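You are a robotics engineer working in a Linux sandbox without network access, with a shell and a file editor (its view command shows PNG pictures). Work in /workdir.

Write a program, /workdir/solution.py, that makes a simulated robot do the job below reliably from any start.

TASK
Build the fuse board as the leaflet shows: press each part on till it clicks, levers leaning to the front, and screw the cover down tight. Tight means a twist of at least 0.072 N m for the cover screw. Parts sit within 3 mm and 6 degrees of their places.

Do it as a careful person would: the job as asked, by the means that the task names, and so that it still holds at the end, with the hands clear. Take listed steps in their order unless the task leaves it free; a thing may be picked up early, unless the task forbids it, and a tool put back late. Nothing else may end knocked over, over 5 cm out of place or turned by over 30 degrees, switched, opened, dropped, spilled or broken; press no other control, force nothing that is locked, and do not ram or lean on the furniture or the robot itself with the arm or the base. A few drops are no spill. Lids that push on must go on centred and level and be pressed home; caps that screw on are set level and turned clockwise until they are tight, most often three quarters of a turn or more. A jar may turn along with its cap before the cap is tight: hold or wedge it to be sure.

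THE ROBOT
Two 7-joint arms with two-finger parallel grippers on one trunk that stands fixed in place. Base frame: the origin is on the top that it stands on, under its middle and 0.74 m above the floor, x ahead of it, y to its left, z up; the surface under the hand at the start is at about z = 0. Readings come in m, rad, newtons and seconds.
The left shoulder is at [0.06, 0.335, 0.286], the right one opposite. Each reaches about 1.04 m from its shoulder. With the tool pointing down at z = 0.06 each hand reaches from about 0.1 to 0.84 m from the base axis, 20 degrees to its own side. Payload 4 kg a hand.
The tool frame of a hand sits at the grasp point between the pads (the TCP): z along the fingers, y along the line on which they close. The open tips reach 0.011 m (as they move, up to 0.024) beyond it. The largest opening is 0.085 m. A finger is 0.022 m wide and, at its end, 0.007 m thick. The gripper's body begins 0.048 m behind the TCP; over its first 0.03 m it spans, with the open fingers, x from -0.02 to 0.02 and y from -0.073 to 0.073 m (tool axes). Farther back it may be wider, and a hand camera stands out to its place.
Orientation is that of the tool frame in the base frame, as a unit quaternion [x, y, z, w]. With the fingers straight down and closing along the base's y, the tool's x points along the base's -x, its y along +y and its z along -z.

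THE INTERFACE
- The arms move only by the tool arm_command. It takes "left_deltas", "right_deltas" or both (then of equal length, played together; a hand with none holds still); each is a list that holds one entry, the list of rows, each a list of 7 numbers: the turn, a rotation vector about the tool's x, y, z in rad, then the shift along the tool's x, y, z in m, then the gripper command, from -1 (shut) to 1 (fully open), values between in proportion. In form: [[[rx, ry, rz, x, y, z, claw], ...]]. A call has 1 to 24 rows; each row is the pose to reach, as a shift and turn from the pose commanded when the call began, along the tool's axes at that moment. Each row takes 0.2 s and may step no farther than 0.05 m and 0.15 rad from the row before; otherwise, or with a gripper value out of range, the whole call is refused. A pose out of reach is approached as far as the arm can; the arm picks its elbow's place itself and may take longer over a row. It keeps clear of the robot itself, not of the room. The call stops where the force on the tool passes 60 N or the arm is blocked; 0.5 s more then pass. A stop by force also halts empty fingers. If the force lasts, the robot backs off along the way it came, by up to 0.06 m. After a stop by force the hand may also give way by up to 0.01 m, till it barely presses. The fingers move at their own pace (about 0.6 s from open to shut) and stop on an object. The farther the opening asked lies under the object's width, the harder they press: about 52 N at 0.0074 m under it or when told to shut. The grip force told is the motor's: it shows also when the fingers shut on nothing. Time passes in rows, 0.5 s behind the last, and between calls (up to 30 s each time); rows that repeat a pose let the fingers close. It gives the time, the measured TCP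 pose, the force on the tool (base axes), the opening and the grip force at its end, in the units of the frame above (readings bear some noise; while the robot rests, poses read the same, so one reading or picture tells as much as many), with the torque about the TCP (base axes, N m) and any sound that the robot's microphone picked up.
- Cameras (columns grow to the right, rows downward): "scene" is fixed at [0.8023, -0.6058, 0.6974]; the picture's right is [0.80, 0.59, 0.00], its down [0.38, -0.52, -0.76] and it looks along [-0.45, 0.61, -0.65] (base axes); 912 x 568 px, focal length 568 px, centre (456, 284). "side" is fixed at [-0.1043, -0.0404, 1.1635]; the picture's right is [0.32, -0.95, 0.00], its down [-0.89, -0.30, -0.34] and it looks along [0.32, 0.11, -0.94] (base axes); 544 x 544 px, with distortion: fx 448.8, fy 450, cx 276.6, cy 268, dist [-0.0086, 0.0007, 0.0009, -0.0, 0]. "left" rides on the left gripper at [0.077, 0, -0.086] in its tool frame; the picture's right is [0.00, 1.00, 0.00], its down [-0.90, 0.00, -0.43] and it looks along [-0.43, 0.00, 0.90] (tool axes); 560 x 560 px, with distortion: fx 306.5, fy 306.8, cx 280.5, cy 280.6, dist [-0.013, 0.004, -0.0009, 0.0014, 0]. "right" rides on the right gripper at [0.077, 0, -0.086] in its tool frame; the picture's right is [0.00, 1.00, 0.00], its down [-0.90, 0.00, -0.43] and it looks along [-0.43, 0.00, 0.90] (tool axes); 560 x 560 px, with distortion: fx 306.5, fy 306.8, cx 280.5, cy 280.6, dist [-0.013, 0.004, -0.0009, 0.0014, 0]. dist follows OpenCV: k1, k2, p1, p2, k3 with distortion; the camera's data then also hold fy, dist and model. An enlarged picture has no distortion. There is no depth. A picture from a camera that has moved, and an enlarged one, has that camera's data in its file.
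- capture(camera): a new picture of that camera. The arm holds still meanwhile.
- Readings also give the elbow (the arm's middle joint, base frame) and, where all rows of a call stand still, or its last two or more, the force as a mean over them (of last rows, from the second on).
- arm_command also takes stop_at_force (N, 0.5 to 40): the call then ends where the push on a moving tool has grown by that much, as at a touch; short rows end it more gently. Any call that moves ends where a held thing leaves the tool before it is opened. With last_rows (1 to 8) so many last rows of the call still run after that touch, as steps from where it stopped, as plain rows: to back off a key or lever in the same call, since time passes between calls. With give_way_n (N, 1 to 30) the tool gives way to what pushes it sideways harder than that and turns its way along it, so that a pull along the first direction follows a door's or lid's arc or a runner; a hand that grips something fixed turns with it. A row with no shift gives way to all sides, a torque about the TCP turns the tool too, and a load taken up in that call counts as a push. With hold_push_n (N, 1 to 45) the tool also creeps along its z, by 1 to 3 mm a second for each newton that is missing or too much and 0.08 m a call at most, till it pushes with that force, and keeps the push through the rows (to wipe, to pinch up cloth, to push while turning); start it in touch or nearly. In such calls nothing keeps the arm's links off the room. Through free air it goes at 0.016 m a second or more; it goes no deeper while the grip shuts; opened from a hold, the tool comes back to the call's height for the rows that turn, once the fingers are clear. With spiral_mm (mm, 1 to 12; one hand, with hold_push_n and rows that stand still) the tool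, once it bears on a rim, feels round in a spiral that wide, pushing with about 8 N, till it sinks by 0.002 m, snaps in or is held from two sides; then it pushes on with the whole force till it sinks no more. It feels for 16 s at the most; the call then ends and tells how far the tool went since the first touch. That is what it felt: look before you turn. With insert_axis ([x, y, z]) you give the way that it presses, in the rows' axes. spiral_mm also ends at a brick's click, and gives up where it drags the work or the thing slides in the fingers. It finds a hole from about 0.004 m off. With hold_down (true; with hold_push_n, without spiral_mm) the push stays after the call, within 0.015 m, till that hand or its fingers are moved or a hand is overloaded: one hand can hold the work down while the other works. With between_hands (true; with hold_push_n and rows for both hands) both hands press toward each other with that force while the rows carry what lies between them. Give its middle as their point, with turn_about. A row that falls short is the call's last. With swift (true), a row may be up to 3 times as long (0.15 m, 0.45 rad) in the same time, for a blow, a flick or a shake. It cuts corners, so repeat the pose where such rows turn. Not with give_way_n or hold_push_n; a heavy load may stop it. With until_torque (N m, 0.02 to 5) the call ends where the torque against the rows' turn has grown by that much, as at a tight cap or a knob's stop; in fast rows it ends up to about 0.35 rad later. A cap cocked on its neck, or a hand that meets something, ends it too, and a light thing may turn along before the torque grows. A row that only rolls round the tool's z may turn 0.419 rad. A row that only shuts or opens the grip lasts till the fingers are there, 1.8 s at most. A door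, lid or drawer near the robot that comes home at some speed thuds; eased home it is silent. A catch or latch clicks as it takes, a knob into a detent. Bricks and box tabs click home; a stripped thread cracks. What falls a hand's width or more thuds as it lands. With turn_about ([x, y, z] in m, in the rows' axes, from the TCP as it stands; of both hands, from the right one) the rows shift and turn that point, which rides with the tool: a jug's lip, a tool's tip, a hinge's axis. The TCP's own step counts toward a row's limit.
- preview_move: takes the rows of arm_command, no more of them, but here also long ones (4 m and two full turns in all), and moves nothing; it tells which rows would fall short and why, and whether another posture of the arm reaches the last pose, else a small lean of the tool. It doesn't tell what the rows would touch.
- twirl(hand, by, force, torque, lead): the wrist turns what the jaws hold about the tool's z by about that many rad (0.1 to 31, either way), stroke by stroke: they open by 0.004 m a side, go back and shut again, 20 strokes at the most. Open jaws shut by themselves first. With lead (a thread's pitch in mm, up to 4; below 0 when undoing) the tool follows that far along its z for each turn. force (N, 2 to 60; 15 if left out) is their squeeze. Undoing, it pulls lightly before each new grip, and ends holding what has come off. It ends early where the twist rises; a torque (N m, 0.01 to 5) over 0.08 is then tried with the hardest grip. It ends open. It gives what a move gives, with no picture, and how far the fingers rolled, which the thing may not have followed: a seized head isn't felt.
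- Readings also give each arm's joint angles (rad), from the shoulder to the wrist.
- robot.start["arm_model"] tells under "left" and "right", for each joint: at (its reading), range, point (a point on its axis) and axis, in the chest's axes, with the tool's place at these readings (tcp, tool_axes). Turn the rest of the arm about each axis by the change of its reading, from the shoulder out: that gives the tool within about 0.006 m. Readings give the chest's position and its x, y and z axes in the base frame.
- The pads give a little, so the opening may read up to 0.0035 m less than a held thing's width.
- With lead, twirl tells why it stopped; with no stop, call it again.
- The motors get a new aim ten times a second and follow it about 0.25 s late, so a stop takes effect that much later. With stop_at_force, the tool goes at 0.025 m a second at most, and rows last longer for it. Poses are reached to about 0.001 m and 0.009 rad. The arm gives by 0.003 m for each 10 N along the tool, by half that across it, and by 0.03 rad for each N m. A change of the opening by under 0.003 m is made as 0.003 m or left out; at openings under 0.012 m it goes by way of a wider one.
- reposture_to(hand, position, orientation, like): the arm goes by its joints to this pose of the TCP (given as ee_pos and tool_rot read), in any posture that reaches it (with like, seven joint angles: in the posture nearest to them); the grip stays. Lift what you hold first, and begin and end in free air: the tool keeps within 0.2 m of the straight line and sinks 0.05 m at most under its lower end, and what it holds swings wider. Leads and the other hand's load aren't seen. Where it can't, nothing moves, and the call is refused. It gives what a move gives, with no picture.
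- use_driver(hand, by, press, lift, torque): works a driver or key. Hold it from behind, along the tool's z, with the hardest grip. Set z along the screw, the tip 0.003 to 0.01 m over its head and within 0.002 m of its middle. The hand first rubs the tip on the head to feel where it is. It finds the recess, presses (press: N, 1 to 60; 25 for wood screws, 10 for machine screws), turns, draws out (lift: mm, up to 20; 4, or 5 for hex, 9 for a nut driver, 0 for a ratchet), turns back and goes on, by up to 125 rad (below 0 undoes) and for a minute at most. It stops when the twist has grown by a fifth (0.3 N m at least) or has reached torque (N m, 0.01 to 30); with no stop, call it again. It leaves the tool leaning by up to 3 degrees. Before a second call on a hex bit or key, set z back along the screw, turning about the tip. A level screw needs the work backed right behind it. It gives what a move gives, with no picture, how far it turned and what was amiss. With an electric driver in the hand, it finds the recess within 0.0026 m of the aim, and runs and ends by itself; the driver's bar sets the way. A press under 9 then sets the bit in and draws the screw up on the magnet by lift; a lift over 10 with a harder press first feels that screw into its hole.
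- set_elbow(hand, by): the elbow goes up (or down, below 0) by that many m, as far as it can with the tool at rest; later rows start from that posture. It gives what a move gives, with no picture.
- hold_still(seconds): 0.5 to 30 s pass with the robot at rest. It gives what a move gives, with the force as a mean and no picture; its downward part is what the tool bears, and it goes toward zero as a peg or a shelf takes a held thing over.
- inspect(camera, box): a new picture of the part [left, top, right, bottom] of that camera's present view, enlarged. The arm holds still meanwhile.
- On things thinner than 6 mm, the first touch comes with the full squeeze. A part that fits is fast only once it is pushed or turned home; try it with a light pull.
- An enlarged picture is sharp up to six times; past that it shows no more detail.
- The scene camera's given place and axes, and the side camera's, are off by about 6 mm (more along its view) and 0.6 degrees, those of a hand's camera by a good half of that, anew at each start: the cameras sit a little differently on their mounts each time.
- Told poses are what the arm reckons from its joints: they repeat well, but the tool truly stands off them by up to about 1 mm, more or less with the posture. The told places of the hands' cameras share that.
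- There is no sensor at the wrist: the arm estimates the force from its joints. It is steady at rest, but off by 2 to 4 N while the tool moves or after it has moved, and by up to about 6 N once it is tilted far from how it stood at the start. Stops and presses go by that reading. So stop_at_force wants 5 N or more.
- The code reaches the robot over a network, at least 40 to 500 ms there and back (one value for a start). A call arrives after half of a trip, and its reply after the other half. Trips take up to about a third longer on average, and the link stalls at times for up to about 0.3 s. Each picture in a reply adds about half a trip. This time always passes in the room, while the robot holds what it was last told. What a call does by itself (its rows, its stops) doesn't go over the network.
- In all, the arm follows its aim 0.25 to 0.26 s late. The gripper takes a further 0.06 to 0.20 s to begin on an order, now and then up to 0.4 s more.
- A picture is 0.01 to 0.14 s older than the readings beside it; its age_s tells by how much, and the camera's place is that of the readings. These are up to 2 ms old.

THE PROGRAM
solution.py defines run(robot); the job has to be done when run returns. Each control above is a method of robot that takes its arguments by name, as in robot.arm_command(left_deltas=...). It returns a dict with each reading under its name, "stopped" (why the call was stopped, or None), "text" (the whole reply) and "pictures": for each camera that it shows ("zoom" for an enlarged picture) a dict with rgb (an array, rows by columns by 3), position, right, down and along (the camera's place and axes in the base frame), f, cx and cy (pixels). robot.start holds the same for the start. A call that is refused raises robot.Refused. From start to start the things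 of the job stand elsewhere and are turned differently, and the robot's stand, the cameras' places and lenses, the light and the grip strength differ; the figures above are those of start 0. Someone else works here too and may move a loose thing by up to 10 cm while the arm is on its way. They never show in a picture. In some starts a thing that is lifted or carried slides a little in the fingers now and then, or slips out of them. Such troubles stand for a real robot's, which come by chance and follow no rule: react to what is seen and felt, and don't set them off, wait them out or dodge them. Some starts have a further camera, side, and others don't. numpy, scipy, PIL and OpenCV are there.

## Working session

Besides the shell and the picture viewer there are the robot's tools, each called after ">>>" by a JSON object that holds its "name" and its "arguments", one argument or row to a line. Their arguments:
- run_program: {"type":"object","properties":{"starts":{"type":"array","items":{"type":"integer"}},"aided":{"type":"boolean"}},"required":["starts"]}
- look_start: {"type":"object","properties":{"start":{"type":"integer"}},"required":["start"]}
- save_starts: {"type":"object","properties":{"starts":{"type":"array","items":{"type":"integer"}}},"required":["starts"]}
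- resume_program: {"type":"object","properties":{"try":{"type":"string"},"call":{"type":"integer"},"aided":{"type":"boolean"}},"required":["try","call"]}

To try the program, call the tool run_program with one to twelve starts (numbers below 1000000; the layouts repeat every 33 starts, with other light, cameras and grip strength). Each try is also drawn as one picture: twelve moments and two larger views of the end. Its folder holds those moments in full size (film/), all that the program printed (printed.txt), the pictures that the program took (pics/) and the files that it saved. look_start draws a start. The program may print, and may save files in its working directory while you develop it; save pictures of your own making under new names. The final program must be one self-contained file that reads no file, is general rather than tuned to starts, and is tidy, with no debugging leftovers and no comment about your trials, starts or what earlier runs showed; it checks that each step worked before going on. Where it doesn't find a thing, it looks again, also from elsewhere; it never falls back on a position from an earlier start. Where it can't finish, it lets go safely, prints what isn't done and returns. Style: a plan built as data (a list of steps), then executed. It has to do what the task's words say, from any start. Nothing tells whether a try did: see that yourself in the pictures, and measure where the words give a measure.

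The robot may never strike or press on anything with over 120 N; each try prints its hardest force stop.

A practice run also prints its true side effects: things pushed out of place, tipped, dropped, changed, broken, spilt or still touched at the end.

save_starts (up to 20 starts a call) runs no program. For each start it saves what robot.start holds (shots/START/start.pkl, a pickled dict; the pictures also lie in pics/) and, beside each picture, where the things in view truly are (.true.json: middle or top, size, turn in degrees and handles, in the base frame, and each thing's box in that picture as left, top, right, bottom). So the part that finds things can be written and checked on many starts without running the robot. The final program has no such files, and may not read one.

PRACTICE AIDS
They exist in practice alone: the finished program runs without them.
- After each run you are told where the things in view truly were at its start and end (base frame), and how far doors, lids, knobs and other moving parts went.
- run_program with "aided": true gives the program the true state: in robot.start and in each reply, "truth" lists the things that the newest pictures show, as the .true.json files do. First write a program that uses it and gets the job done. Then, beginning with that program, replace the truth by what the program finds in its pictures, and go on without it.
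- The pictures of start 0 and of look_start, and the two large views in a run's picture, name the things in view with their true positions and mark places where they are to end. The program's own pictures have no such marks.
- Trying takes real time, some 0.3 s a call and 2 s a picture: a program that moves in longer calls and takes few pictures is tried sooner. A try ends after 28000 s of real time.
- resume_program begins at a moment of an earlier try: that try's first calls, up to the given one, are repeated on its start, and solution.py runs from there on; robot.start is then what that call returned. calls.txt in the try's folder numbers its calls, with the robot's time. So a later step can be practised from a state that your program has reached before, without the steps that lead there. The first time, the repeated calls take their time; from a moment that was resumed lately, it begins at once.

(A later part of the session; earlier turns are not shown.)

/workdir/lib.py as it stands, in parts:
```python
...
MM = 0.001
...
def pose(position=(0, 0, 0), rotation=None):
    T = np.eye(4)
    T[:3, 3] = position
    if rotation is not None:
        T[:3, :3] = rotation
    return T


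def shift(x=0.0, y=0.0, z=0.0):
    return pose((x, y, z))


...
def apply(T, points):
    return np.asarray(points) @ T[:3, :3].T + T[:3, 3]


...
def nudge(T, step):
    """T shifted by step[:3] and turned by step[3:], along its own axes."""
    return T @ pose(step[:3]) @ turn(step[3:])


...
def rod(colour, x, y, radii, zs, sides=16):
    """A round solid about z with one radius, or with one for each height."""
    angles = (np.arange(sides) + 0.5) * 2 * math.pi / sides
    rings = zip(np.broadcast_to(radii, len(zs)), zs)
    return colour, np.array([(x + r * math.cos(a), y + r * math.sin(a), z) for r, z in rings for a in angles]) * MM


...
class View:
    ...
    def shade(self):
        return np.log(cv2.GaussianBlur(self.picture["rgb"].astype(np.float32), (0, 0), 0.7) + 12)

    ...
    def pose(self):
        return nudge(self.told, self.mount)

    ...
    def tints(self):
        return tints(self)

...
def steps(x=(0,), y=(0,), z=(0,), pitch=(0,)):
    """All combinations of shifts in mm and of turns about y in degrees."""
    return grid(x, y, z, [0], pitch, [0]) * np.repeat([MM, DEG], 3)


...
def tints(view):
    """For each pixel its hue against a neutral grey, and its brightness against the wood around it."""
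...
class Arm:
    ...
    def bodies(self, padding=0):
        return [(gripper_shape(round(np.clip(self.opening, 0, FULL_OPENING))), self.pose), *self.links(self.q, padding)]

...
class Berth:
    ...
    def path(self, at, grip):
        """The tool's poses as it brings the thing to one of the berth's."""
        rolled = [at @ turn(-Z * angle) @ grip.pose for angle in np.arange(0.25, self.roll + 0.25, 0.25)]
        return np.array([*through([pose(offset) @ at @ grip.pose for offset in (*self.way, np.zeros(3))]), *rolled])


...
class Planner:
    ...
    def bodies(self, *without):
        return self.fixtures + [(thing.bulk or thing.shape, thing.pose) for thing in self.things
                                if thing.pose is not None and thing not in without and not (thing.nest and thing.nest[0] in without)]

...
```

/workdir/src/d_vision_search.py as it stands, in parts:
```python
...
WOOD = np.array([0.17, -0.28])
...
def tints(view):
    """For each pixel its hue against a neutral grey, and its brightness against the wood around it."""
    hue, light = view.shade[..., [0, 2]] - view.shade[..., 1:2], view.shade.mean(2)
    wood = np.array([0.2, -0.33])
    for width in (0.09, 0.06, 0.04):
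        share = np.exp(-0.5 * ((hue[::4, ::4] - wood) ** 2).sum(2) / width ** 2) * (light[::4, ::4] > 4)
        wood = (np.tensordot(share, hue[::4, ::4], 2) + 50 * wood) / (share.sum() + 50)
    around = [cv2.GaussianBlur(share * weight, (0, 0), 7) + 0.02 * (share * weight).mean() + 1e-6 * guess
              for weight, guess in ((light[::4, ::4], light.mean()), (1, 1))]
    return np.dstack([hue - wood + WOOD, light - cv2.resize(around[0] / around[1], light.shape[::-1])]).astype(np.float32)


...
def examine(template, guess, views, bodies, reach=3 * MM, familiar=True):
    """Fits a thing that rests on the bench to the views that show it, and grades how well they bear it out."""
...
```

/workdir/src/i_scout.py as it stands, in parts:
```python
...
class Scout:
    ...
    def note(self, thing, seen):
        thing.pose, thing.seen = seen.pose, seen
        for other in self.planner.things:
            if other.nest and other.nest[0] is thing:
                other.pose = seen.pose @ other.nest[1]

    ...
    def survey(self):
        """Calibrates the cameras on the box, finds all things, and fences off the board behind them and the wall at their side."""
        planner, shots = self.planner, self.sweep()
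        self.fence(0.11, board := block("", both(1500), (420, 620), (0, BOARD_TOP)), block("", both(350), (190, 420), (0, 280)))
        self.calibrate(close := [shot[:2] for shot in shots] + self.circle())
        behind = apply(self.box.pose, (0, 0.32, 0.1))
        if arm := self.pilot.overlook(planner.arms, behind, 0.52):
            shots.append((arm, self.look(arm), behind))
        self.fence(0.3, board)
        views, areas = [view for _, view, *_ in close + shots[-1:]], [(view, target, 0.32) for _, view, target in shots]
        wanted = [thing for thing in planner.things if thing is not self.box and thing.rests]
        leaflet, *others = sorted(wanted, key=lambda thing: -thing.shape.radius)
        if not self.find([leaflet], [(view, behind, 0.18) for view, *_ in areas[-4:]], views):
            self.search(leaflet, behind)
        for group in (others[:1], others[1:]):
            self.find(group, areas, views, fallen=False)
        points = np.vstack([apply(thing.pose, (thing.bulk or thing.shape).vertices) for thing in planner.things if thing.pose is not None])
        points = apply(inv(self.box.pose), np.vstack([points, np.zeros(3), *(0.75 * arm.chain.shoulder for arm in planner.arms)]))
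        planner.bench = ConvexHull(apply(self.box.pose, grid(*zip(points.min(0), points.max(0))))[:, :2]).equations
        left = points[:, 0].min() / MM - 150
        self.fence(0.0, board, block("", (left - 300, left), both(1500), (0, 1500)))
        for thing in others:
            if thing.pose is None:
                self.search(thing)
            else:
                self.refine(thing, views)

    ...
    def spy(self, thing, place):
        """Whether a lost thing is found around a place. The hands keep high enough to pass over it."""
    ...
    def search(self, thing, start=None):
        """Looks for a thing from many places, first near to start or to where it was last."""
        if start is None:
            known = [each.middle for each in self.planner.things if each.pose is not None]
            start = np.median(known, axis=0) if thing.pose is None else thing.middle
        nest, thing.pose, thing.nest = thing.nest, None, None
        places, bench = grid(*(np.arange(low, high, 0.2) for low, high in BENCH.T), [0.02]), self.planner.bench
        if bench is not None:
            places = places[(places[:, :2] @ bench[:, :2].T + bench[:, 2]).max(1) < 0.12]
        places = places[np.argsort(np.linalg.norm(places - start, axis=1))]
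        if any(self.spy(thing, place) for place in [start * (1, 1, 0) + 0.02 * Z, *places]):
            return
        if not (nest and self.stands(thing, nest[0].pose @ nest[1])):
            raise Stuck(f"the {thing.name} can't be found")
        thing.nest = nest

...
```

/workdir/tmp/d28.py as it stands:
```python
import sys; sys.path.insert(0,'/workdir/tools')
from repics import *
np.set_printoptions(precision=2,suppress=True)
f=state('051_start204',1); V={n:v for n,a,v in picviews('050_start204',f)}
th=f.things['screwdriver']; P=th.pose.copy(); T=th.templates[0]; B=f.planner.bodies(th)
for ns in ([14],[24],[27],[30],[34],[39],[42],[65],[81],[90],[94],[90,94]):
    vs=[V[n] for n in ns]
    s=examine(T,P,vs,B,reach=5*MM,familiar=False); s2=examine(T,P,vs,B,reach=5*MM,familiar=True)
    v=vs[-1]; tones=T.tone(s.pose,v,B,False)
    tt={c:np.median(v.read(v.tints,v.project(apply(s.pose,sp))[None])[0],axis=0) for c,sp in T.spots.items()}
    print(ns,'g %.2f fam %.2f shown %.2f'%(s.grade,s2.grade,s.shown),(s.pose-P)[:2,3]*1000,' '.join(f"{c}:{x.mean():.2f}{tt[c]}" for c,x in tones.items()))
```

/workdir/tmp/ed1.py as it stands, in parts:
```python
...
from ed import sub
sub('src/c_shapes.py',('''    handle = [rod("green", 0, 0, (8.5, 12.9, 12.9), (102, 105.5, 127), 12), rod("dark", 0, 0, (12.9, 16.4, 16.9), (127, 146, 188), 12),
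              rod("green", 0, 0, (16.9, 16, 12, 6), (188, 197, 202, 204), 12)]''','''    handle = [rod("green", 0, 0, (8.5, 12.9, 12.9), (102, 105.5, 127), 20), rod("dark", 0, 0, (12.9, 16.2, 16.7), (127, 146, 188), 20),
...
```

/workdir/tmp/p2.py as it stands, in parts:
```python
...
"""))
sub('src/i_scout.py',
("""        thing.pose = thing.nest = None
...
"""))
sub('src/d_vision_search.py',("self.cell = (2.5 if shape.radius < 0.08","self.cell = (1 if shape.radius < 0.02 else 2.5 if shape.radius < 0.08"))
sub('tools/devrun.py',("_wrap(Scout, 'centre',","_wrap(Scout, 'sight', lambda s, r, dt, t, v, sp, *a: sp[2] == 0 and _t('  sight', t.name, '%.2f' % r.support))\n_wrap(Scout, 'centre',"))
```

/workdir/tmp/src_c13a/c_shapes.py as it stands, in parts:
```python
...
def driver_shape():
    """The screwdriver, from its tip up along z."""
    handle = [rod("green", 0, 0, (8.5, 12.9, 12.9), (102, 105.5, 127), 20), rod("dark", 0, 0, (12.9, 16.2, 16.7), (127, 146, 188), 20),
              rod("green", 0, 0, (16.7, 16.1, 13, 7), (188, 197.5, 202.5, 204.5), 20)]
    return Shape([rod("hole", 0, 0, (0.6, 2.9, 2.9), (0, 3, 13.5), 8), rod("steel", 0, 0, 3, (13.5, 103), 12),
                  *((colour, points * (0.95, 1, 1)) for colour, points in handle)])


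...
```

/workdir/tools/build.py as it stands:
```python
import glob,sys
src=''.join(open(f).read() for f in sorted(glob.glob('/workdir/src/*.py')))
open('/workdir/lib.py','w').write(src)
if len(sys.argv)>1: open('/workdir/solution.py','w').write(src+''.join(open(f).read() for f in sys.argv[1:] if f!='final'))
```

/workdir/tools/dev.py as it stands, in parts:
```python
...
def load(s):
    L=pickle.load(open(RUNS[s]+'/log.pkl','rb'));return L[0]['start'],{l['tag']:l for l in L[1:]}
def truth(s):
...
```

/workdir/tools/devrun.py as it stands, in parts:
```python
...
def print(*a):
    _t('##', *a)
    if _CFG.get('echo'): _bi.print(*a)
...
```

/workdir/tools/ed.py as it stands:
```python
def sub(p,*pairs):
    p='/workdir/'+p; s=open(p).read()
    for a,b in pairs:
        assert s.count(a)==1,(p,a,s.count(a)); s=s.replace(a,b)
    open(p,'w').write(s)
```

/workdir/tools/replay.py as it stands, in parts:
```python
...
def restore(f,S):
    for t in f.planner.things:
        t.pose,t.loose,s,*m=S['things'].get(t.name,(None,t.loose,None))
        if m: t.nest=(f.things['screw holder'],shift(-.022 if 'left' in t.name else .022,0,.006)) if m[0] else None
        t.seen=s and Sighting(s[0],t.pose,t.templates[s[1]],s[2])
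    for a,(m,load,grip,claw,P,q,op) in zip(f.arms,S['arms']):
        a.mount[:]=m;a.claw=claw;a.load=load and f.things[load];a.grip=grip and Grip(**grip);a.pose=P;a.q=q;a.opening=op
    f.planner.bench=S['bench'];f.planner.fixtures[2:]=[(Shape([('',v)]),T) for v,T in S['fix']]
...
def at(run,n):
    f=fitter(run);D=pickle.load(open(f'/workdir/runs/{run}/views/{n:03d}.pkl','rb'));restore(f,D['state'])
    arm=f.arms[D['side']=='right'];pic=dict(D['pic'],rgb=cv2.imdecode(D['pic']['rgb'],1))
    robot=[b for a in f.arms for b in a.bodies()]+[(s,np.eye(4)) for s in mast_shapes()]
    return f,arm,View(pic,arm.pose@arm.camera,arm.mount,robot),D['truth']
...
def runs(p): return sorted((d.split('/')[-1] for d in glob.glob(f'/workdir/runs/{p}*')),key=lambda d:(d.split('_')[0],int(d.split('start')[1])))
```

```bash
cd /workdir; python - <<'EOF'
import sys; sys.path.insert(0,'tools')
from ed import sub
sub('src/d_vision_search.py',('''    """For each pixel its hue against a neutral grey, and its brightness against the wood around it."""
    hue, light = view.shade[..., [0, 2]] - view.shade[..., 1:2], view.shade.mean(2)
    wood = np.array([0.2, -0.33])
    for width in (0.09, 0.06, 0.04):
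        share = np.exp(-0.5 * ((hue[::4, ::4] - wood) ** 2).sum(2) / width ** 2) * (light[::4, ::4] > 4)
        wood = (np.tensordot(share, hue[::4, ::4], 2) + 50 * wood) / (share.sum() + 50)
    around = [cv2.GaussianBlur(share * weight, (0, 0), 7) + 0.02 * (share * weight).mean() + 1e-6 * guess
              for weight, guess in ((light[::4, ::4], light.mean()), (1, 1))]
    return np.dstack([hue - wood + WOOD, light - cv2.resize(around[0] / around[1], light.shape[::-1])]).astype(np.float32)
''','''    """For each pixel its hue and its brightness, both against the wood around it. In shadow, all takes on more of the wood's hue."""
    def around(values, share):
        total, count = (cv2.GaussianBlur(weight * part, (0, 0), 7) + 0.02 * (weight * part).mean()
                        for weight, part in ((share + 1e-6, values), (share + 1e-6, 1)))
        return cv2.resize(total / count, light.shape[::-1])

    hue, light = view.shade[..., [0, 2]] - view.shade[..., 1:2], view.shade.mean(2)
    hues, lights, wood = hue[::4, ::4], light[::4, ::4], np.array([0.2, -0.33])
    for width in (0.09, 0.06, 0.04):
        lit = np.exp(-0.5 * ((hues - wood) ** 2).sum(2) / width ** 2) * (lights > 4)
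        wood = (np.tensordot(lit, hues, 2) + 50 * wood) / (lit.sum() + 50)
    warmth = np.clip((hues - wood) @ WOOD / (WOOD @ WOOD), -0.1, 1.2)
    wooden = np.exp(-0.5 * ((hues - wood - warmth[..., None] * WOOD) ** 2).sum(2) / 0.04 ** 2) * (lights > 3.6)
    return np.dstack([hue - wood + WOOD * (1 - around(warmth, wooden)[..., None]), light - around(lights, lit)]).astype(np.float32)
'''))
sub('src/c_shapes.py',('rod("steel", 0, 0, 3, (13.5, 103), 12)','rod("metal", 0, 0, 3, (13.5, 103), 12)'))
EOF
python tmp/d28.py
cat > tmp/d31.py <<'EOF'
import sys; sys.path.insert(0,'/workdir/tools')
from replay import *
for run in runs('04[6-9]')+runs('051'):
    try: S=pickle.load(open(f'/workdir/runs/{run}/state1.pkl','rb'))
    except Exception: continue
    s=int(run.split('start')[1])%33; t=truth(s).get('leaflet')
    V=[]
    for n in range(14):
        f,arm,v,T=at(run,n); V.append(v); t=T.get('leaflet',t) if T.get('leaflet',{'centre':[9]})['centre'][0]<0.8 else t
    if not t: continue
    restore(f,S); L=f.things['leaflet']; B=[(f.planner.box.shape,f.planner.box.pose)]
    err=lambda P:((apply(P,L.shape.middle)-t['centre'])@P[:3,:3]*1000)[0]
    t0=time.process_time()
    R=[examine(L.seen.template,L.pose@shift(x*MM),V,B,8*MM) for x in range(-48,49,12)]
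    b=max(R,key=lambda r:r.grade)
    print(run,'%.0f -> %.0f'%(err(L.pose),err(b.pose)),' '.join('%.0f:%.2f'%(err(r.pose),r.grade) for r in R),'%.1fs'%(time.process_time()-t0))
EOF
python tmp/d31.py
```

```text
[14] g 0.41 fam 0.42 shown 1.00 [-3.38 -0.12] dark:0.80[ 0.04 -0.04 -0.45] green:0.40[-0.22 -0.37 -0.17] metal:0.33[ 0.13 -0.21 -0.25]
[24] g 0.67 fam 0.70 shown 1.00 [-3.23 -0.91] dark:0.86[ 0.04 -0.07 -0.39] green:0.86[-0.35 -0.42 -0.12] metal:0.29[ 0.12 -0.24 -0.38]
[27] g 0.74 fam 0.74 shown 0.94 [-2.33 -1.71] dark:0.88[ 0.05 -0.05 -0.35] green:0.83[-0.38 -0.42 -0.13] metal:0.89[ 0.03 -0.04  0.12]
[30] g 0.66 fam 0.66 shown 1.00 [-1.31 -1.29] dark:0.86[ 0.04 -0.05 -0.42] green:0.75[-0.33 -0.37 -0.26] metal:0.56[ 0.11 -0.17 -0.22]
[34] g 0.33 fam 0.39 shown 0.94 [0.04 0.13] dark:0.12[ 0.16 -0.21 -1.08] green:0.26[-0.22 -0.44 -0.58] metal:0.56[ 0.1  -0.18  0.13]
[39] g 0.54 fam 0.55 shown 0.50 [-0.11 -0.65] green:0.94[-0.36 -0.4  -0.12] metal:0.40[-0.02  0.06  0.5 ]
[42] g 0.00 fam 0.00 shown 0.19 [0. 0.] dark:0.97[ 0.03 -0.06 -0.2 ] green:0.99[ 0.04 -0.29 -0.84]
[65] g 0.67 fam 0.68 shown 1.00 [-3.1  -1.31] dark:0.79[ 0.05 -0.08 -0.35] green:0.64[-0.32 -0.42 -0.08] metal:0.50[ 0.12 -0.21 -0.15]
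[81] g 0.58 fam 0.58 shown 1.00 [-2.55 -0.55] dark:0.80[ 0.04 -0.06 -0.31] green:0.77[-0.36 -0.41 -0.08] metal:0.88[ 0.03 -0.03  0.27]
[90] g 0.66 fam 0.66 shown 1.00 [-2.83 -1.74] dark:0.90[ 0.04 -0.06 -0.3 ] green:0.82[-0.34 -0.38 -0.09] metal:0.57[-0.    0.03  0.59]
[94] g 0.58 fam 0.60 shown 1.00 [-2.51  1.17] dark:0.38[ 0.1  -0.14 -0.1 ] green:0.62[-0.34 -0.46  0.06] metal:0.62[ 0.09 -0.16 -0.42]
[90, 94] g 0.49 fam 0.50 shown 1.00 [-2.74 -0.16] dark:0.39[ 0.1  -0.13 -0.12] green:0.59[-0.33 -0.46  0.06] metal:0.63[ 0.09 -0.17 -0.43]
046_start3 0 -> -7 -47:0.52 -34:0.59 -22:0.59 -7:0.73 1:0.71 7:0.62 25:0.57 36:0.58 49:0.57 0.2s
046_start5 -48 -> -5 -98:0.59 -81:0.61 -74:0.61 -61:0.63 -48:0.63 -33:0.65 -21:0.64 -5:0.79 0:0.71 0.2s
046_start7 -7 -> -3 -56:0.43 -43:0.45 -30:0.46 -13:0.49 -3:0.61 1:0.58 16:0.43 30:0.43 42:0.42 0.2s
046_start8 -1 -> 4 -50:0.63 -34:0.66 -25:0.65 -9:0.69 -1:0.76 4:0.78 23:0.61 32:0.61 48:0.60 0.2s
046_start9 -11 -> -1 -62:0.62 -46:0.61 -33:0.64 -22:0.64 -10:0.67 -1:0.73 8:0.66 26:0.60 37:0.59 0.2s
046_start11 -2 -> -2 -49:0.51 -37:0.53 -24:0.54 -9:0.63 -2:0.70 6:0.65 24:0.54 36:0.55 46:0.57 0.2s
046_start12 1 -> 1 -47:0.53 -34:0.57 -22:0.56 -6:0.80 1:0.81 8:0.63 27:0.57 36:0.57 50:0.57 0.2s
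046_start22 -7 -> 1 -52:0.42 -43:0.46 -28:0.52 -20:0.52 -7:0.68 1:0.70 15:0.50 30:0.50 42:0.50 0.2s
047_start11 0 -> 0 -47:0.55 -33:0.59 -22:0.59 -5:0.74 0:0.75 11:0.61 27:0.58 34:0.59 48:0.59 0.2s
047_start12 1 -> -5 -48:0.52 -34:0.54 -21:0.53 -5:0.76 1:0.73 11:0.60 27:0.55 36:0.55 51:0.55 0.2s
047_start15 1 -> 1 -47:0.56 -34:0.57 -23:0.56 -7:0.80 1:0.81 7:0.60 26:0.56 38:0.58 51:0.55 0.2s
047_start17 5 -> -3 -44:0.60 -32:0.62 -20:0.66 -3:0.81 5:0.78 10:0.73 30:0.65 42:0.65 54:0.65 0.2s
047_start18 39 -> -1 -6:0.66 -1:0.69 14:0.54 29:0.54 38:0.54 53:0.52 65:0.51 74:0.54 86:0.53 0.2s
047_start19 -5 -> 3 -52:0.51 -42:0.54 -32:0.57 -19:0.57 -5:0.77 3:0.77 16:0.55 30:0.56 42:0.58 0.2s
047_start20 -5 -> 3 -56:0.58 -42:0.60 -29:0.62 -19:0.63 -5:0.73 3:0.76 17:0.59 31:0.58 42:0.60 0.2s
047_start21 3 -> 4 -45:0.48 -33:0.54 -19:0.55 -4:0.67 4:0.68 11:0.57 28:0.53 38:0.53 53:0.54 0.3s
047_start23 -0 -> -0 -49:0.54 -36:0.55 -27:0.57 -9:0.61 -0:0.66 10:0.65 27:0.60 34:0.59 44:0.60 0.2s
048_start24 7 -> -7 -38:0.58 -29:0.58 -7:0.83 -7:0.83 7:0.66 23:0.59 30:0.59 41:0.58 56:0.57 0.2s
048_start25 -4 -> -4 -52:0.54 -40:0.58 -31:0.60 -17:0.61 -4:0.78 4:0.77 18:0.60 32:0.65 44:0.65 0.2s
048_start26 5 -> -3 -44:0.51 -33:0.53 -21:0.55 -3:0.68 0:0.67 11:0.60 31:0.56 42:0.57 55:0.56 0.2s
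048_start27 3 -> 3 -45:0.54 -33:0.59 -21:0.60 -5:0.80 3:0.80 9:0.64 28:0.59 39:0.60 51:0.60 0.2s
048_start28 -5 -> 3 -52:0.55 -38:0.58 -31:0.60 -19:0.61 -5:0.76 3:0.77 17:0.60 31:0.61 42:0.64 0.2s
048_start29 4 -> 4 -44:0.53 -33:0.56 -20:0.55 -4:0.72 4:0.72 11:0.59 29:0.58 39:0.61 48:0.60 0.2s
048_start30 -0 -> -0 -49:0.54 -34:0.56 -21:0.56 -7:0.67 -0:0.72 8:0.61 26:0.51 36:0.55 48:0.54 0.3s
048_start31 -6 -> 0 -52:0.48 -43:0.50 -32:0.51 -21:0.51 -7:0.60 0:0.71 16:0.53 31:0.56 43:0.56 0.2s
048_start32 7 -> -4 -41:0.57 -31:0.58 -17:0.62 -4:0.78 1:0.73 17:0.63 32:0.63 42:0.63 57:0.58 0.2s
049_start1 6 -> -1 -41:0.58 -30:0.59 -17:0.59 -1:0.69 6:0.64 16:0.59 31:0.58 40:0.58 54:0.57 0.3s
049_start8 -1 -> -1 -49:0.58 -34:0.61 -23:0.60 -10:0.64 -1:0.74 4:0.71 24:0.56 34:0.56 45:0.56 0.3s
049_start9 -11 -> -1 -63:0.59 -48:0.59 -34:0.61 -21:0.62 -10:0.63 -1:0.75 8:0.64 26:0.57 39:0.58 0.3s
049_start16 -32 -> -4 -81:0.51 -68:0.53 -61:0.58 -46:0.61 -33:0.65 -20:0.65 -4:0.77 1:0.74 10:0.66 0.2s
049_start18 -2 -> -7 -51:0.44 -35:0.49 -22:0.52 -7:0.68 -2:0.66 8:0.54 24:0.52 34:0.53 47:0.52 0.2s
049_start26 0 -> -3 -48:0.48 -33:0.51 -26:0.51 -3:0.67 0:0.63 11:0.58 29:0.54 35:0.54 45:0.56 0.2s
049_start27 3 -> 3 -45:0.55 -33:0.61 -19:0.61 -5:0.77 3:0.77 10:0.63 30:0.60 39:0.60 52:0.58 0.2s
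049_start55 -4 -> 4 -51:0.56 -40:0.63 -29:0.64 -13:0.64 -4:0.82 4:0.84 18:0.62 33:0.63 43:0.60 0.2s
049_start103 -1 -> 9 -49:0.61 -34:0.64 -27:0.65 -10:0.70 -1:0.72 9:0.75 26:0.67 33:0.69 44:0.67 0.3s
051_start204 -33 -> 5 -83:0.50 -70:0.51 -58:0.53 -46:0.55 -33:0.58 -21:0.59 -4:0.63 5:0.71 9:0.61 0.2s
051_start300 11 -> 1 -34:0.61 -24:0.60 -7:0.71 1:0.71 9:0.63 25:0.59 36:0.59 45:0.59 59:0.57 0.2s
051_start301 -4 -> -4 -51:0.56 -40:0.60 -30:0.62 -17:0.62 -4:0.79 7:0.74 18:0.68 33:0.70 45:0.69 0.2s
051_start302 -23 -> -3 -76:0.56 -65:0.60 -46:0.60 -35:0.63 -22:0.63 -7:0.72 -3:0.74 7:0.64 27:0.58 0.2s
051_start303 7 -> 7 -40:0.60 -32:0.62 -19:0.61 0:0.71 7:0.73 18:0.55 30:0.55 42:0.56 55:0.55 0.2s
051_start304 -18 -> 3 -63:0.64 -58:0.60 -41:0.63 -32:0.64 -19:0.64 -5:0.75 3:0.77 17:0.61 31:0.60 0.2s
051_start305 -9 -> 4 -62:0.58 -44:0.59 -35:0.61 -21:0.61 -5:0.70 4:0.70 7:0.65 28:0.58 39:0.59 0.3s
051_start306 -13 -> 5 -61:0.60 -48:0.60 -38:0.61 -26:0.62 -9:0.64 0:0.72 5:0.78 23:0.59 34:0.59 0.3s
051_start307 -5 -> -5 -52:0.52 -42:0.55 -31:0.58 -18:0.58 -5:0.72 3:0.69 18:0.57 32:0.57 44:0.59 0.3s
051_start308 4 -> 4 -45:0.57 -32:0.58 -20:0.58 -4:0.73 4:0.73 11:0.60 29:0.59 42:0.61 50:0.62 0.3s
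```

```bash
cd /workdir; python - <<'EOF'
import sys; sys.path.insert(0,'tools')
from ed import sub
sub('src/i_scout.py',('''            self.search(leaflet, behind)
''','''            self.search(leaflet, behind)
        slid = (examine(leaflet.seen.template, nudge(leaflet.pose, step), views, planner.bodies(leaflet), 8 * MM)
                for step in steps(x=range(-72, 73, 12)))
        self.note(leaflet, max(slid, key=lambda seen: seen.grade))
'''),('''        if any(self.spy(thing, place) for place in [start * (1, 1, 0) + 0.02 * Z, *places]):
''','''        if any(self.spy(thing, place) for place in [start * (1, 1, 0) + 0.02 * Z, *places, *places[:16] + (0.07, 0.07, 0)]):
'''))
EOF
cat src/j_hands.py
```

```text
# ---------------------------------------------------------------- taking, passing on and setting down

TOUCH = 9                           # newtons by which the push grows when the hand meets something


class Hands:
    """Gets a thing into the grip that its berth calls for."""

    def __init__(self, planner, pilot, scout):
        self.planner, self.pilot, self.scout = planner, pilot, scout

    def holder(self, thing):
        return next((arm for arm in self.planner.arms if arm.load is thing), None)

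    def arrive(self, arm, path, alone=True):
        """Brings the tool to the start of a short path that it has to follow next."""
        if not self.pilot.travel(arm, path[0], path, alone):
            raise Snag(f"no route for the {arm.side} arm")

    def see_load(self, arm):
        """Looks at what a hand holds. Gives the view, and whether the thing could be made out in it."""
        thing, before = arm.load, arm.load.middle
        if not arm.grips(arm.grip):
            raise Snag(f"the {thing.name} is no longer held as it was")
        view = self.scout.look(arm)
        support = 1 if thing.small else self.scout.sense_load(arm, view)
        return view, support > (0.45 if np.linalg.norm(thing.middle - before) < 6 * MM else 0.58)

    def check_load(self, arm):
        """The same in free air, where a thing that can't be made out is laid down to be taken anew. Gives the view."""
        thing, (view, clear) = arm.load, self.see_load(arm)
        if not clear:
            arm.play([arm.pose] * 2)
            if arm.grips(arm.grip):
                self.lay_down(arm)
                self.scout.search(thing)
            raise Snag(f"the {thing.name} can't be made out in the hand")
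        return view

    def approach(self, thing, holds):
        """Brings a hand over a thing for the first of the (arm, grip) that has a route, and gives that pair or None."""
        for arm, grip in itertools.islice(holds, 6):
            path, arm.claw = descent(thing.pose @ grip.pose), grip.ready
            if self.pilot.travel(arm, path[0], path):
                return arm, grip
        return None

    def pick(self, thing, arm, grip):
        """Takes the thing over which the hand hovers."""
        for _ in range(3):
            before = thing.pose
            if not self.scout.respot(arm, thing):
                self.scout.search(thing)
            distance, angle = gap(before, thing.pose)
            tool = thing.pose @ grip.pose
            if gap(arm.pose, raised(tool, HOVER))[0] > 0.02 or angle > 0.3 or self.planner.fits(arm, thing, thing.pose, grip) == math.inf:
                raise Snag(f"the {thing.name} is not as it was")
            arm.go(raised(tool, HOVER))
            if distance < 5 * MM:
                break
        if arm.feel(tool, TOUCH) and arm.pose[2, 3] > tool[2, 3] + 2.5 * MM:
            arm.go(raised(tool, HOVER))
            raise Snag(f"the hand met something over the {thing.name}")
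        arm.set_claw(0)
        if not arm.grips(grip):
            width = arm.opening
            arm.set_claw(max(grip.ready, width + SLACK))
            arm.go(raised(tool, HOVER))
            self.scout.search(thing)
            raise Snag(f"the fingers shut to {width:.0f} mm at the {thing.name}")
        place = thing.pose
        arm.hold(thing, grip)
        if stopped := arm.play(line(arm.pose, raised(arm.pose, HOVER), 0.012)):
            if arm.grips(grip):
                arm.feel(tool, TOUCH)
                self.let_go(arm, grip.ready, place)
            raise Snag(f"the {thing.name} wasn't lifted: {stopped}")
        thing.nest, thing.home = None, place if thing.home is None else thing.home
        self.check_load(arm)

    def let_go(self, arm, opening, at):
        """Leaves the held thing at a pose, and rises clear of it."""
        thing = arm.load
        arm.hold(None, None)
        thing.pose = at
        arm.set_claw(opening)
        arm.rise(HOVER)

    def set_down(self, arm, at):
        """Sets the held thing on the bench."""
        thing = arm.load
        self.arrive(arm, descent(at @ arm.grip.pose))
        self.scout.review(self.check_load(arm), thing)
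        tool = at @ arm.grip.pose
        if not self.scout.vacant(thing, at) or gripper_shape(arm.grip.width).lowest(tool) < 0:
            raise Snag(f"the {thing.name} can't be set down as planned")
        arm.go(raised(tool, HOVER))
        resting = arm.force
        if not arm.feel(raised(tool, 6 * MM), TOUCH):
            arm.feel(raised(tool, -3 * MM), 5, 1.2 * MM)
        if arm.pose[2, 3] > tool[2, 3] + 5 * MM:
            arm.go(raised(tool, HOVER))
            raise Snag(f"something is under the {thing.name}")
        arm.ease(resting)
        self.let_go(arm, arm.grip.ready, at)
        if not self.scout.respot(arm, thing):
            self.scout.search(thing)

    def sink(self, arm, tool):
        """Goes down toward a pose till what the hand holds touches something, and leaves it there."""
        resting = arm.force
        arm.feel(tool, 6)
        arm.ease(resting)
        self.let_go(arm, FULL_OPENING, arm.load.pose)

    def lay_down(self, arm):
        """Lowers what a hand holds, however it sits there, till it touches a free part of the bench, and lets go."""
        thing = arm.load
        for tool in itertools.islice(self.planner.clearings(arm), 5):
            top = raised(tool, thing.shape.radius + HOVER)
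            if np.allclose(tool[:2], arm.pose[:2]) or self.pilot.travel(arm, top, through([top, tool])):
                return self.sink(arm, tool)
        raise Stuck(f"there is no place to set the {thing.name} down")

    def hand_over(self, giver, meeting):
        thing, taker, grip = giver.load, self.planner.other(giver), meeting.grip
        self.arrive(giver, advance(meeting.pose @ giver.grip.pose)[::-1])
        taker.claw = grip.ready
        self.arrive(taker, advance(thing.pose @ grip.pose), alone=False)
        giver.play([giver.pose])
        self.check_load(giver)
        if not self.planner.compatible(giver.grip, grip, 2 * SNUG):
            raise Snag(f"the {thing.name} has slid too far to be handed over")
        frame, starts = pose(thing.middle, taker.pose[:3, :3]), steps(x=(-3.5, 0, 3.5), y=(-3, 0, 3))
        seen = best_fit(thing.shape, thing.pose, [self.scout.look(taker)], frame, np.repeat([1.5 * MM, 0.01], 3), starts, ())
        tool = seen.pose @ grip.pose
        taker.go(clear := tool @ shift(z=-STANDOFF))
        if not taker.feel(tool, TOUCH):
            taker.set_claw(0)
        if taker.claw or not taker.grips(grip):
            taker.set_claw(grip.ready)
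            taker.go(clear)
            raise Snag(f"the {taker.side} hand didn't get hold of the {thing.name}")
        giver.set_claw(giver.grip.ready)
        giver.hold(None, None)
        taker.hold(thing, grip)
        giver.go(giver.pose @ shift(z=-STANDOFF), 0.015)

    def make_way(self, thing):
        """Moves a part that keeps the hands from a thing to a free place. Tells whether there was one that could be moved."""
        planner = self.planner
        for blocker, reserved in planner.blockers(thing):
            everyway = planner.everyway(blocker)
            holds = ((arm, grip) for arm, grip, _ in itertools.islice(planner.holds(blocker, blocker.pose, everyway), 10)
                     if not resting_grip(blocker, grip) or planner.stopover(arm, blocker, grip, everyway, reserved) is not None)
            if hold := self.approach(blocker, holds):
                self.pick(blocker, *hold)
                self.put_aside(hold[0], reserved)
                return True
        return False

    def put_aside(self, arm, reserved=()):
        planner, thing = self.planner, arm.load
        everyway = planner.everyway(thing)
        if not resting_grip(thing, arm.grip):
            if meeting := planner.meeting(arm, thing, arm.grip, [hold for hold in everyway if resting_grip(thing, hold[1])]):
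                self.hand_over(arm, meeting)
                arm = planner.other(arm)
        if (at := planner.stopover(arm, thing, arm.grip, everyway, reserved)) is not None:
            return self.set_down(arm, at)
        self.lay_down(arm)
        self.scout.search(thing)

    def bring(self, thing, berth):
        """Ends with the thing held over its berth. Gives the arm, and the pose that the thing is to get."""
        planner = self.planner
        for arm in planner.arms:
            if arm.load not in (None, thing):
                self.put_aside(arm)
        finishers, spare = planner.finishers(thing, berth), replace(berth, poses=berth.spares)
        for _ in range(12):
            if not (arm := self.holder(thing)):
                if hold := self.approach(thing, planner.first_holds(thing, finishers)):
                    self.pick(thing, *hold)
                elif not self.make_way(thing):
                    self.scout.search(thing)
                    raise Snag(f"no way to take the {thing.name} is found")
            elif docking := planner.docking(arm, thing, arm.grip, berth) or planner.docking(arm, thing, arm.grip, spare):
                self.arrive(arm, berth.path(docking[1], arm.grip))
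                self.check_load(arm)
                if planner.docking(arm, thing, arm.grip, replace(berth, poses=[docking[1]])):
                    return arm, docking[1]
            elif meeting := planner.meeting(arm, thing, arm.grip, finishers):
                self.hand_over(arm, meeting)
            elif (at := planner.stopover(arm, thing, arm.grip, finishers)) is not None \
                    or (at := planner.stopover(arm, thing, arm.grip, planner.passers(thing, finishers))) is not None:
                self.set_down(arm, at)
            else:
                self.put_aside(arm)
        raise Snag(f"the {thing.name} doesn't get into a good grip")

    def take_stock(self):
        """After a snag: notes where it came, and finds out whether what was held still is."""
        for arm in self.planner.arms:
            if arm.errand is not None:
                arm.shunned.append((arm.errand, SETBACK))
        for arm in self.planner.arms:
            arm.play([arm.pose] * 2)
            if (thing := arm.load) and not arm.grips(arm.grip):
                if arm.opening > 3:
                    self.lay_down(arm)
                arm.hold(None, None)
                arm.set_claw(FULL_OPENING)
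                self.scout.search(thing)
        for thing in self.planner.things:
            if thing.pose is None and self.planner.bench is not None:
                self.scout.search(thing)
```

```bash
cd /workdir; cat src/k_fitter.py; for s in 201 205 206 209; do echo == $s; grep -B1 "^  " runs/050_start$s/printed.txt | grep -v "^--" | grep -v tight | cut -c1-150; done
```

```text
# ---------------------------------------------------------------- the steps of the job

HARDEST_PUSH = 52                   # newtons
TWIST = 0.3                         # N m to which the screws are done up: well over the noise of the reading
DRIVER_PUSH = 12                    # newtons
STROKE, STROKES = 270 * DEG, 14     # of the screwdriver
UNWIND = 3 * DEG                    # by which it is turned back to free its tip
RECESS = 3 * MM                     # how deep that goes into a head
COVER_TOP = 77                      # mm over the bench
SEATED = 3.5 * MM                   # how far above its place the cover may be felt or seen to sit
HEAD = np.array([0, 0, 20 * MM])    # the top of a screw
SCREW_DEPTH = 13                    # mm by which a screw sinks into its hole before it is turned


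class Landing:
    """Guides a thing to its berth under the eyes of both hands, measuring it against a fixed anchor."""

    def __init__(self, hands, thing, berth, anchor, span=0.11):
        self.hands, self.scout, self.thing, self.berth, self.anchor, self.span = hands, hands.scout, thing, berth, anchor, span
        self.arm, self.target = hands.bring(thing, berth)
        foot = thing.shape.skin[thing.shape.skin[:, 2] < 0.051]
        self.marks = foot[::len(foot) // 40]
        self.helper = hands.pilot.watch(self.arm, self.target, apply(self.target, self.marks))
        self.tool, self.top, self.resting = self.target @ self.arm.grip.pose, self.arm.pose[2, 3], self.arm.force

    @property
    def height(self):
        """Of the thing above its place."""
        return self.arm.pose[2, 3] - self.tool[2, 3]

    def leave(self):
        self.arm.rise(max(self.top - self.arm.pose[2, 3], 0))

    def back_out(self, reason):
        self.leave()
        raise Snag(f"the {self.thing.name} {reason}")

    def views(self, *arms):
        here, there = (apply(T, self.marks.mean(0)) for T in (self.thing.pose, self.target))
        return [self.scout.look(arm, (here + there) / 2, self.span + np.linalg.norm(here - there) / 2) for arm in arms if arm]

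    def locate(self):
        """Finds where the held thing is, and so where the tool has to go. Gives the thing's pose."""
        if not self.arm.grips(self.arm.grip):
            self.back_out("is no longer held as it was")
        whole, _ = self.hands.see_load(self.arm)
        own = self.views(self.arm) if self.anchor.small else [whole]
        seen = self.scout.gauge(self.arm, own + self.views(self.helper), self.anchor)
        self.tool = self.target @ inv(seen.pose) @ self.arm.pose
        return seen.pose

    def descend(self):
        """Takes the thing along its way, and holds it exactly at the last point of that."""
        arm, way = self.arm, self.berth.way
        self.locate()
        if not self.hands.planner.docking(arm, self.thing, arm.grip, replace(self.berth, poses=[self.target])):
            self.back_out("has slid in the fingers")
        arm.go(pose(way[0]) @ self.tool)
        arm.trim(pose(way[0]) @ self.tool)
        arm.heard = ""
        for offset in way[1:]:
            if arm.feel(pose(offset) @ self.tool, TOUCH):
                self.back_out(f"met something {self.height / MM:.0f} mm above its place")
        self.align()

    def align(self):
        arm, offset = self.arm, pose(self.berth.way[-1])
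        for _ in range(3):
            errors = np.abs(apply(self.locate(), self.marks) - apply(offset @ self.target, self.marks)).max(0)
            if errors.max() > 9 * MM:
                self.back_out("has slid in the fingers")
            if np.all(errors < (0.6 * MM, 0.6 * MM, 2 * MM)):
                break
            arm.play([offset @ self.tool])
            arm.trim(offset @ self.tool)
        self.resting = arm.force

    def touch(self, force=7):
        """Goes straight down till it touches, or is a little under the place."""
        self.arm.feel(raised(self.arm.pose, -self.height - 5 * MM), force, 1.5 * MM)

    def press(self):
        """Pushes straight down, ever harder, till there is a click. Tells whether there was one."""
        arm = self.arm
        self.touch()
        arm.trim(raised(self.tool, self.height))
        for push in range(15, 2 * HARDEST_PUSH, 7):
            if "snap" in arm.heard or arm.force[2] - self.resting[2] > HARDEST_PUSH:
                break
            arm.bear(min(push, HARDEST_PUSH + 6), self.resting, self.tool[:3, 3])
        arm.ease(self.resting)
        return "snap" in arm.heard

    def release(self):
        self.arm.ease(self.resting)
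        self.hands.let_go(self.arm, self.arm.grip.width + SLACK, self.target)
        self.thing.loose, self.thing.seen = False, None

    def check_seat(self):
        thing, views = self.thing, self.views(self.arm, self.helper)
        seen = best_fit(thing.shape, thing.pose, views, pose(thing.middle), PLACE_SPREAD, steps(z=(0, 4, 8)), ())
        if (apply(seen.pose, self.marks) - apply(self.target, self.marks))[:, 2].max() > SEATED:
            thing.pose = seen.pose
            raise Snag(f"the {thing.name} doesn't sit in its place")


class Winder:
    """Turns a screw with the driver that a hand holds to its head."""

    def __init__(self, arm, screw, top):
        self.arm, self.screw, self.top = arm, screw, top
        self.start, self.twists, self.seats = arm.load.pose, [], []

    @property
    def tip(self):
        return self.arm.load.pose[:3, 3]

    @property
    def head(self):
        return apply(self.screw.pose, HEAD)

    @property
    def twist(self):
        """On the tool, over what has been usual."""
        return self.arm.torque[2] - np.median(self.twists)

    def push(self, rows):
        self.arm.step([np.eye(4)] * rows, hold_push_n=DRIVER_PUSH)

    def tight(self):
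        """Whether two readings show enough of a twist."""
        if self.twist < TWIST:
            return False
        self.push(2)
        return self.twist > 0.8 * TWIST

    def stroke(self):
        """Presses the tip into the head and turns. Tells how far, and whether the screw is then tight."""
        arm, track = self.arm, []
        self.push(7)
        for angle in np.arange(9) * STROKE / 9:
            track.append((angle, self.tip))
            self.twists.append(arm.torque[2])
            stopped = arm.roll(STROKE / 9, hold_push_n=DRIVER_PUSH)
            if stopped or not arm.grips(arm.grip) or np.linalg.norm(self.tip[:2] - self.start[:2, 3]) > 4.5 * MM:
                raise Snag(f"the screwdriver has slid off the {self.screw.name}")
            self.screw.pose = raised(self.screw.pose, np.clip(self.tip[2] + RECESS, self.top + 2 * MM, self.head[2]) - self.head[2])
            if tight := self.tight():
                break
        deepest = min(tip[2] for _, tip in self.seats + track)
        self.seats += [(turned, tip) for turned, tip in track if tip[2] < deepest + 1.2 * MM]
        return angle + STROKE / 9, tight

    def recess(self):
        """Where the tip has to be as a stroke begins. Held a little off its axis, it seems to go round a small circle in the recess."""
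        terms = np.array([(1, np.exp(-1j * angle)) for angle, _ in self.seats] + [(0, 0.7)])
        place = np.linalg.lstsq(terms, np.array([complex(*tip[:2]) for _, tip in self.seats] + [0]), rcond=None)[0].sum()
        return np.array([place.real, place.imag, self.head[2] - RECESS])

    def swing_back(self, angle):
        """Draws the tip out, turns back, and holds it over the recess again."""
        arm, place = self.arm, self.recess() + 2 * RECESS * self.start[:3, 2]
        arm.step([pose(height * MM * self.start[:3, 2] @ arm.pose[:3, :3]) for height in (6, 12)])
        if self.tip[2] < place[2] - MM:
            arm.rise(place[2] - self.tip[2])
        for _ in range(2):
            arm.roll(-angle / 2)
        arm.play([pose(place, self.start[:3, :3]) @ arm.grip.pose])
        for _ in range(3):
            if np.linalg.norm((place - self.tip)[:2]) > 0.35 * MM:
                arm.play([pose(place - self.tip) @ arm.pose])

    def wind(self):
        """Turns till the screw is tight, and gives the twist. While its head stands high, it has to be so at two strokes."""
        was_tight = False
        for _ in range(STROKES):
            (angle, tight), twist = self.stroke(), self.twist
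            self.arm.roll(-UNWIND)
            if tight and (was_tight or self.head[2] < self.top + 6.5 * MM):
                return twist
            self.swing_back(angle - UNWIND)
            was_tight = tight
        raise Snag(f"the {self.screw.name} doesn't get tight")


class Fitter:
    def __init__(self, robot, things):
        self.things = {thing.name: thing for thing in things}
        self.arms, self.box = [Arm(robot, "left"), Arm(robot, "right")], self.things["box"]
        self.planner = Planner(self.arms, self.box, things, [(shape, np.eye(4)) for shape in mast_shapes()])
        self.pilot = Pilot(self.planner)
        self.scout = Scout(self.planner, self.pilot)
        self.hands = Hands(self.planner, self.pilot, self.scout)

    def berth(self, place, way, twins=(UPRIGHT,), lean=17 * DEG, frame=None):
        """A berth from a place and a way in, given in mm in the frame of the box or in another one."""
        frame = self.box.pose if frame is None else frame
        return Berth([frame @ pose(np.multiply(place, MM)) @ twin for twin in twins], np.multiply(way, MM) @ self.box.pose[:3, :3].T, lean)

    def survey(self):
        self.scout.survey()

    def press_on(self, name, place, way, twins=(UPRIGHT,)):
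        landing = Landing(self.hands, self.things[name], self.berth(place, way, twins), self.box)
        landing.descend()
        if not landing.press():
            landing.locate()
            if not landing.press():
                landing.leave()
                self.hands.check_load(landing.arm)
                self.hands.put_aside(landing.arm)
                raise Snag(f"the {name} didn't click")
        landing.release()

    def put_on_cover(self, name, place, way):
        landing = Landing(self.hands, self.things[name], self.berth(place, way, lean=35 * DEG), self.box, span=0.19)
        landing.descend()
        landing.touch(TOUCH)
        if landing.height > SEATED:
            landing.back_out(f"met something {landing.height / MM:.0f} mm above its place")
        landing.release()
        landing.check_seat()

    def set_screw(self, name, hole, way):
        screw, hole = self.things[name], self.box.pose @ pose(np.multiply(hole, MM))
        berth = self.berth((0, 0, 4 - SCREW_DEPTH), way, ROUND, 47 * DEG, hole)
        arm, target = self.hands.bring(screw, berth)
        error, support = self.scout.centre(arm, disc_shape(3.4), hole)
        tool = (error if support > 0.6 else UPRIGHT) @ target @ arm.grip.pose
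        arm.go(pose(berth.way[-1]) @ tool)
        arm.seek(8, 6)
        if arm.pose[2, 3] > tool[2, 3] + 2.5 * MM or not arm.grips(arm.grip):
            arm.rise(berth.way[0][2])
            raise Snag(f"the {name} doesn't go into its hole")
        self.hands.let_go(arm, arm.grip.width + SLACK, hole @ shift(z=-SCREW_DEPTH * MM))
        if not self.scout.stands(screw, screw.pose, arm):
            raise Snag(f"the {name} isn't seen in its hole")
        screw.loose, screw.seen = False, None

    def over_head(self, screw, driver, way):
        """The most upright berth in which the driver can turn a screw; if possible, in the hand that has it."""
        head, holder = apply(screw.pose, HEAD), self.hands.holder(driver)
        leaning = [[pose(head) @ turn(unit(np.cross(Z, arm.chain.shoulder - head)) * lean * DEG) @ spun
                    for arm in self.arms[:2 if lean else 1] for spun in ROUND] for lean in (0, 3, 6, 9, 11.5)]
        berths = [Berth(poses, np.multiply(way, MM), 17 * DEG, STROKE + 0.2, spares) for poses, spares in itertools.pairwise(leaning)]
        kept = (berth for berth in berths if holder and self.planner.docking(holder, driver, holder.grip, berth))
        for berth in itertools.chain(kept, (berth for berth in berths if self.planner.finishers(driver, berth))):
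            return berth
        raise Stuck(f"the {screw.name} is out of the screwdriver's reach")

    def tighten(self, name, way):
        screw, driver = self.things[name], self.things["screwdriver"]
        landing = Landing(self.hands, driver, self.over_head(screw, driver, way), screw, span=0.04)
        landing.descend()
        self.pilot.park(self.planner.other(landing.arm))
        landing.touch(5)
        try:
            twist = Winder(landing.arm, screw, COVER_TOP * MM).wind()
        finally:
            landing.leave()
        print(f"  tight at {twist:.2f} N m")

    def put_back(self, name):
        tool = self.things[name]
        places = tool.home @ np.array([shift(y=aside * MM) for aside in (0, -8, 8, -16, 16)])
        place = places[np.argmax(tool.shape.clearance(places, self.planner.bodies(tool), 0.07))]
        self.hands.set_down(*self.hands.bring(tool, Berth([place], np.array([HOVER * Z]), 66 * DEG)))

    def withdraw(self):
        for arm in self.arms:
            self.pilot.park(arm)

    def give_up(self):
        """Sets down what the hands hold and takes them away, as far as that can be done."""
        for action in (self.hands.put_aside, self.hands.lay_down, lambda arm: self.hands.sink(arm, raised(arm.pose, -arm.pose[2, 3]))):
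            for arm in self.arms:
                with suppress(Snag, Stuck):
                    if arm.load:
                        action(arm)
        for arm in self.arms:
            with suppress(Snag):
                self.pilot.park(arm)
== 201
put on the cover
  the cover met something 4 mm above its place
  the cover doesn't sit in its place
  the cover doesn't sit in its place
  the screwdriver has slid off the left screw
== 205
put the screwdriver back
  the screwdriver can't be made out in the hand
== 206
press on the isolator
  the isolator wasn't lifted: stopped in row 5 (left hand): the held thing left the tool; the commanded pose is now the measured one
  the right arm was stopped: it fell short
  the right arm was stopped: it fell short
  the isolator can't be made out in the hand
press on the yellow breaker
  the yellow breaker has slid in the fingers
== 209
press on the green bar
  the green bar wasn't lifted: stopped in row 5 (right hand): the held thing left the tool; the commanded pose is now the measured one
  the green bar is not as it was
  the green bar is not as it was
  the green bar is not as it was
  the green bar is not as it was
press on the surge module
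  the surge module wasn't lifted: stopped in row 5 (right hand): the held thing left the tool; the commanded pose is now the measured one
press on the busbar
  the busbar is not as it was
```

```bash
cd /workdir; echo "dict()" > tmp/cfg.txt; python tools/build.py tools/devrun.py
```

```text
(no output)
```

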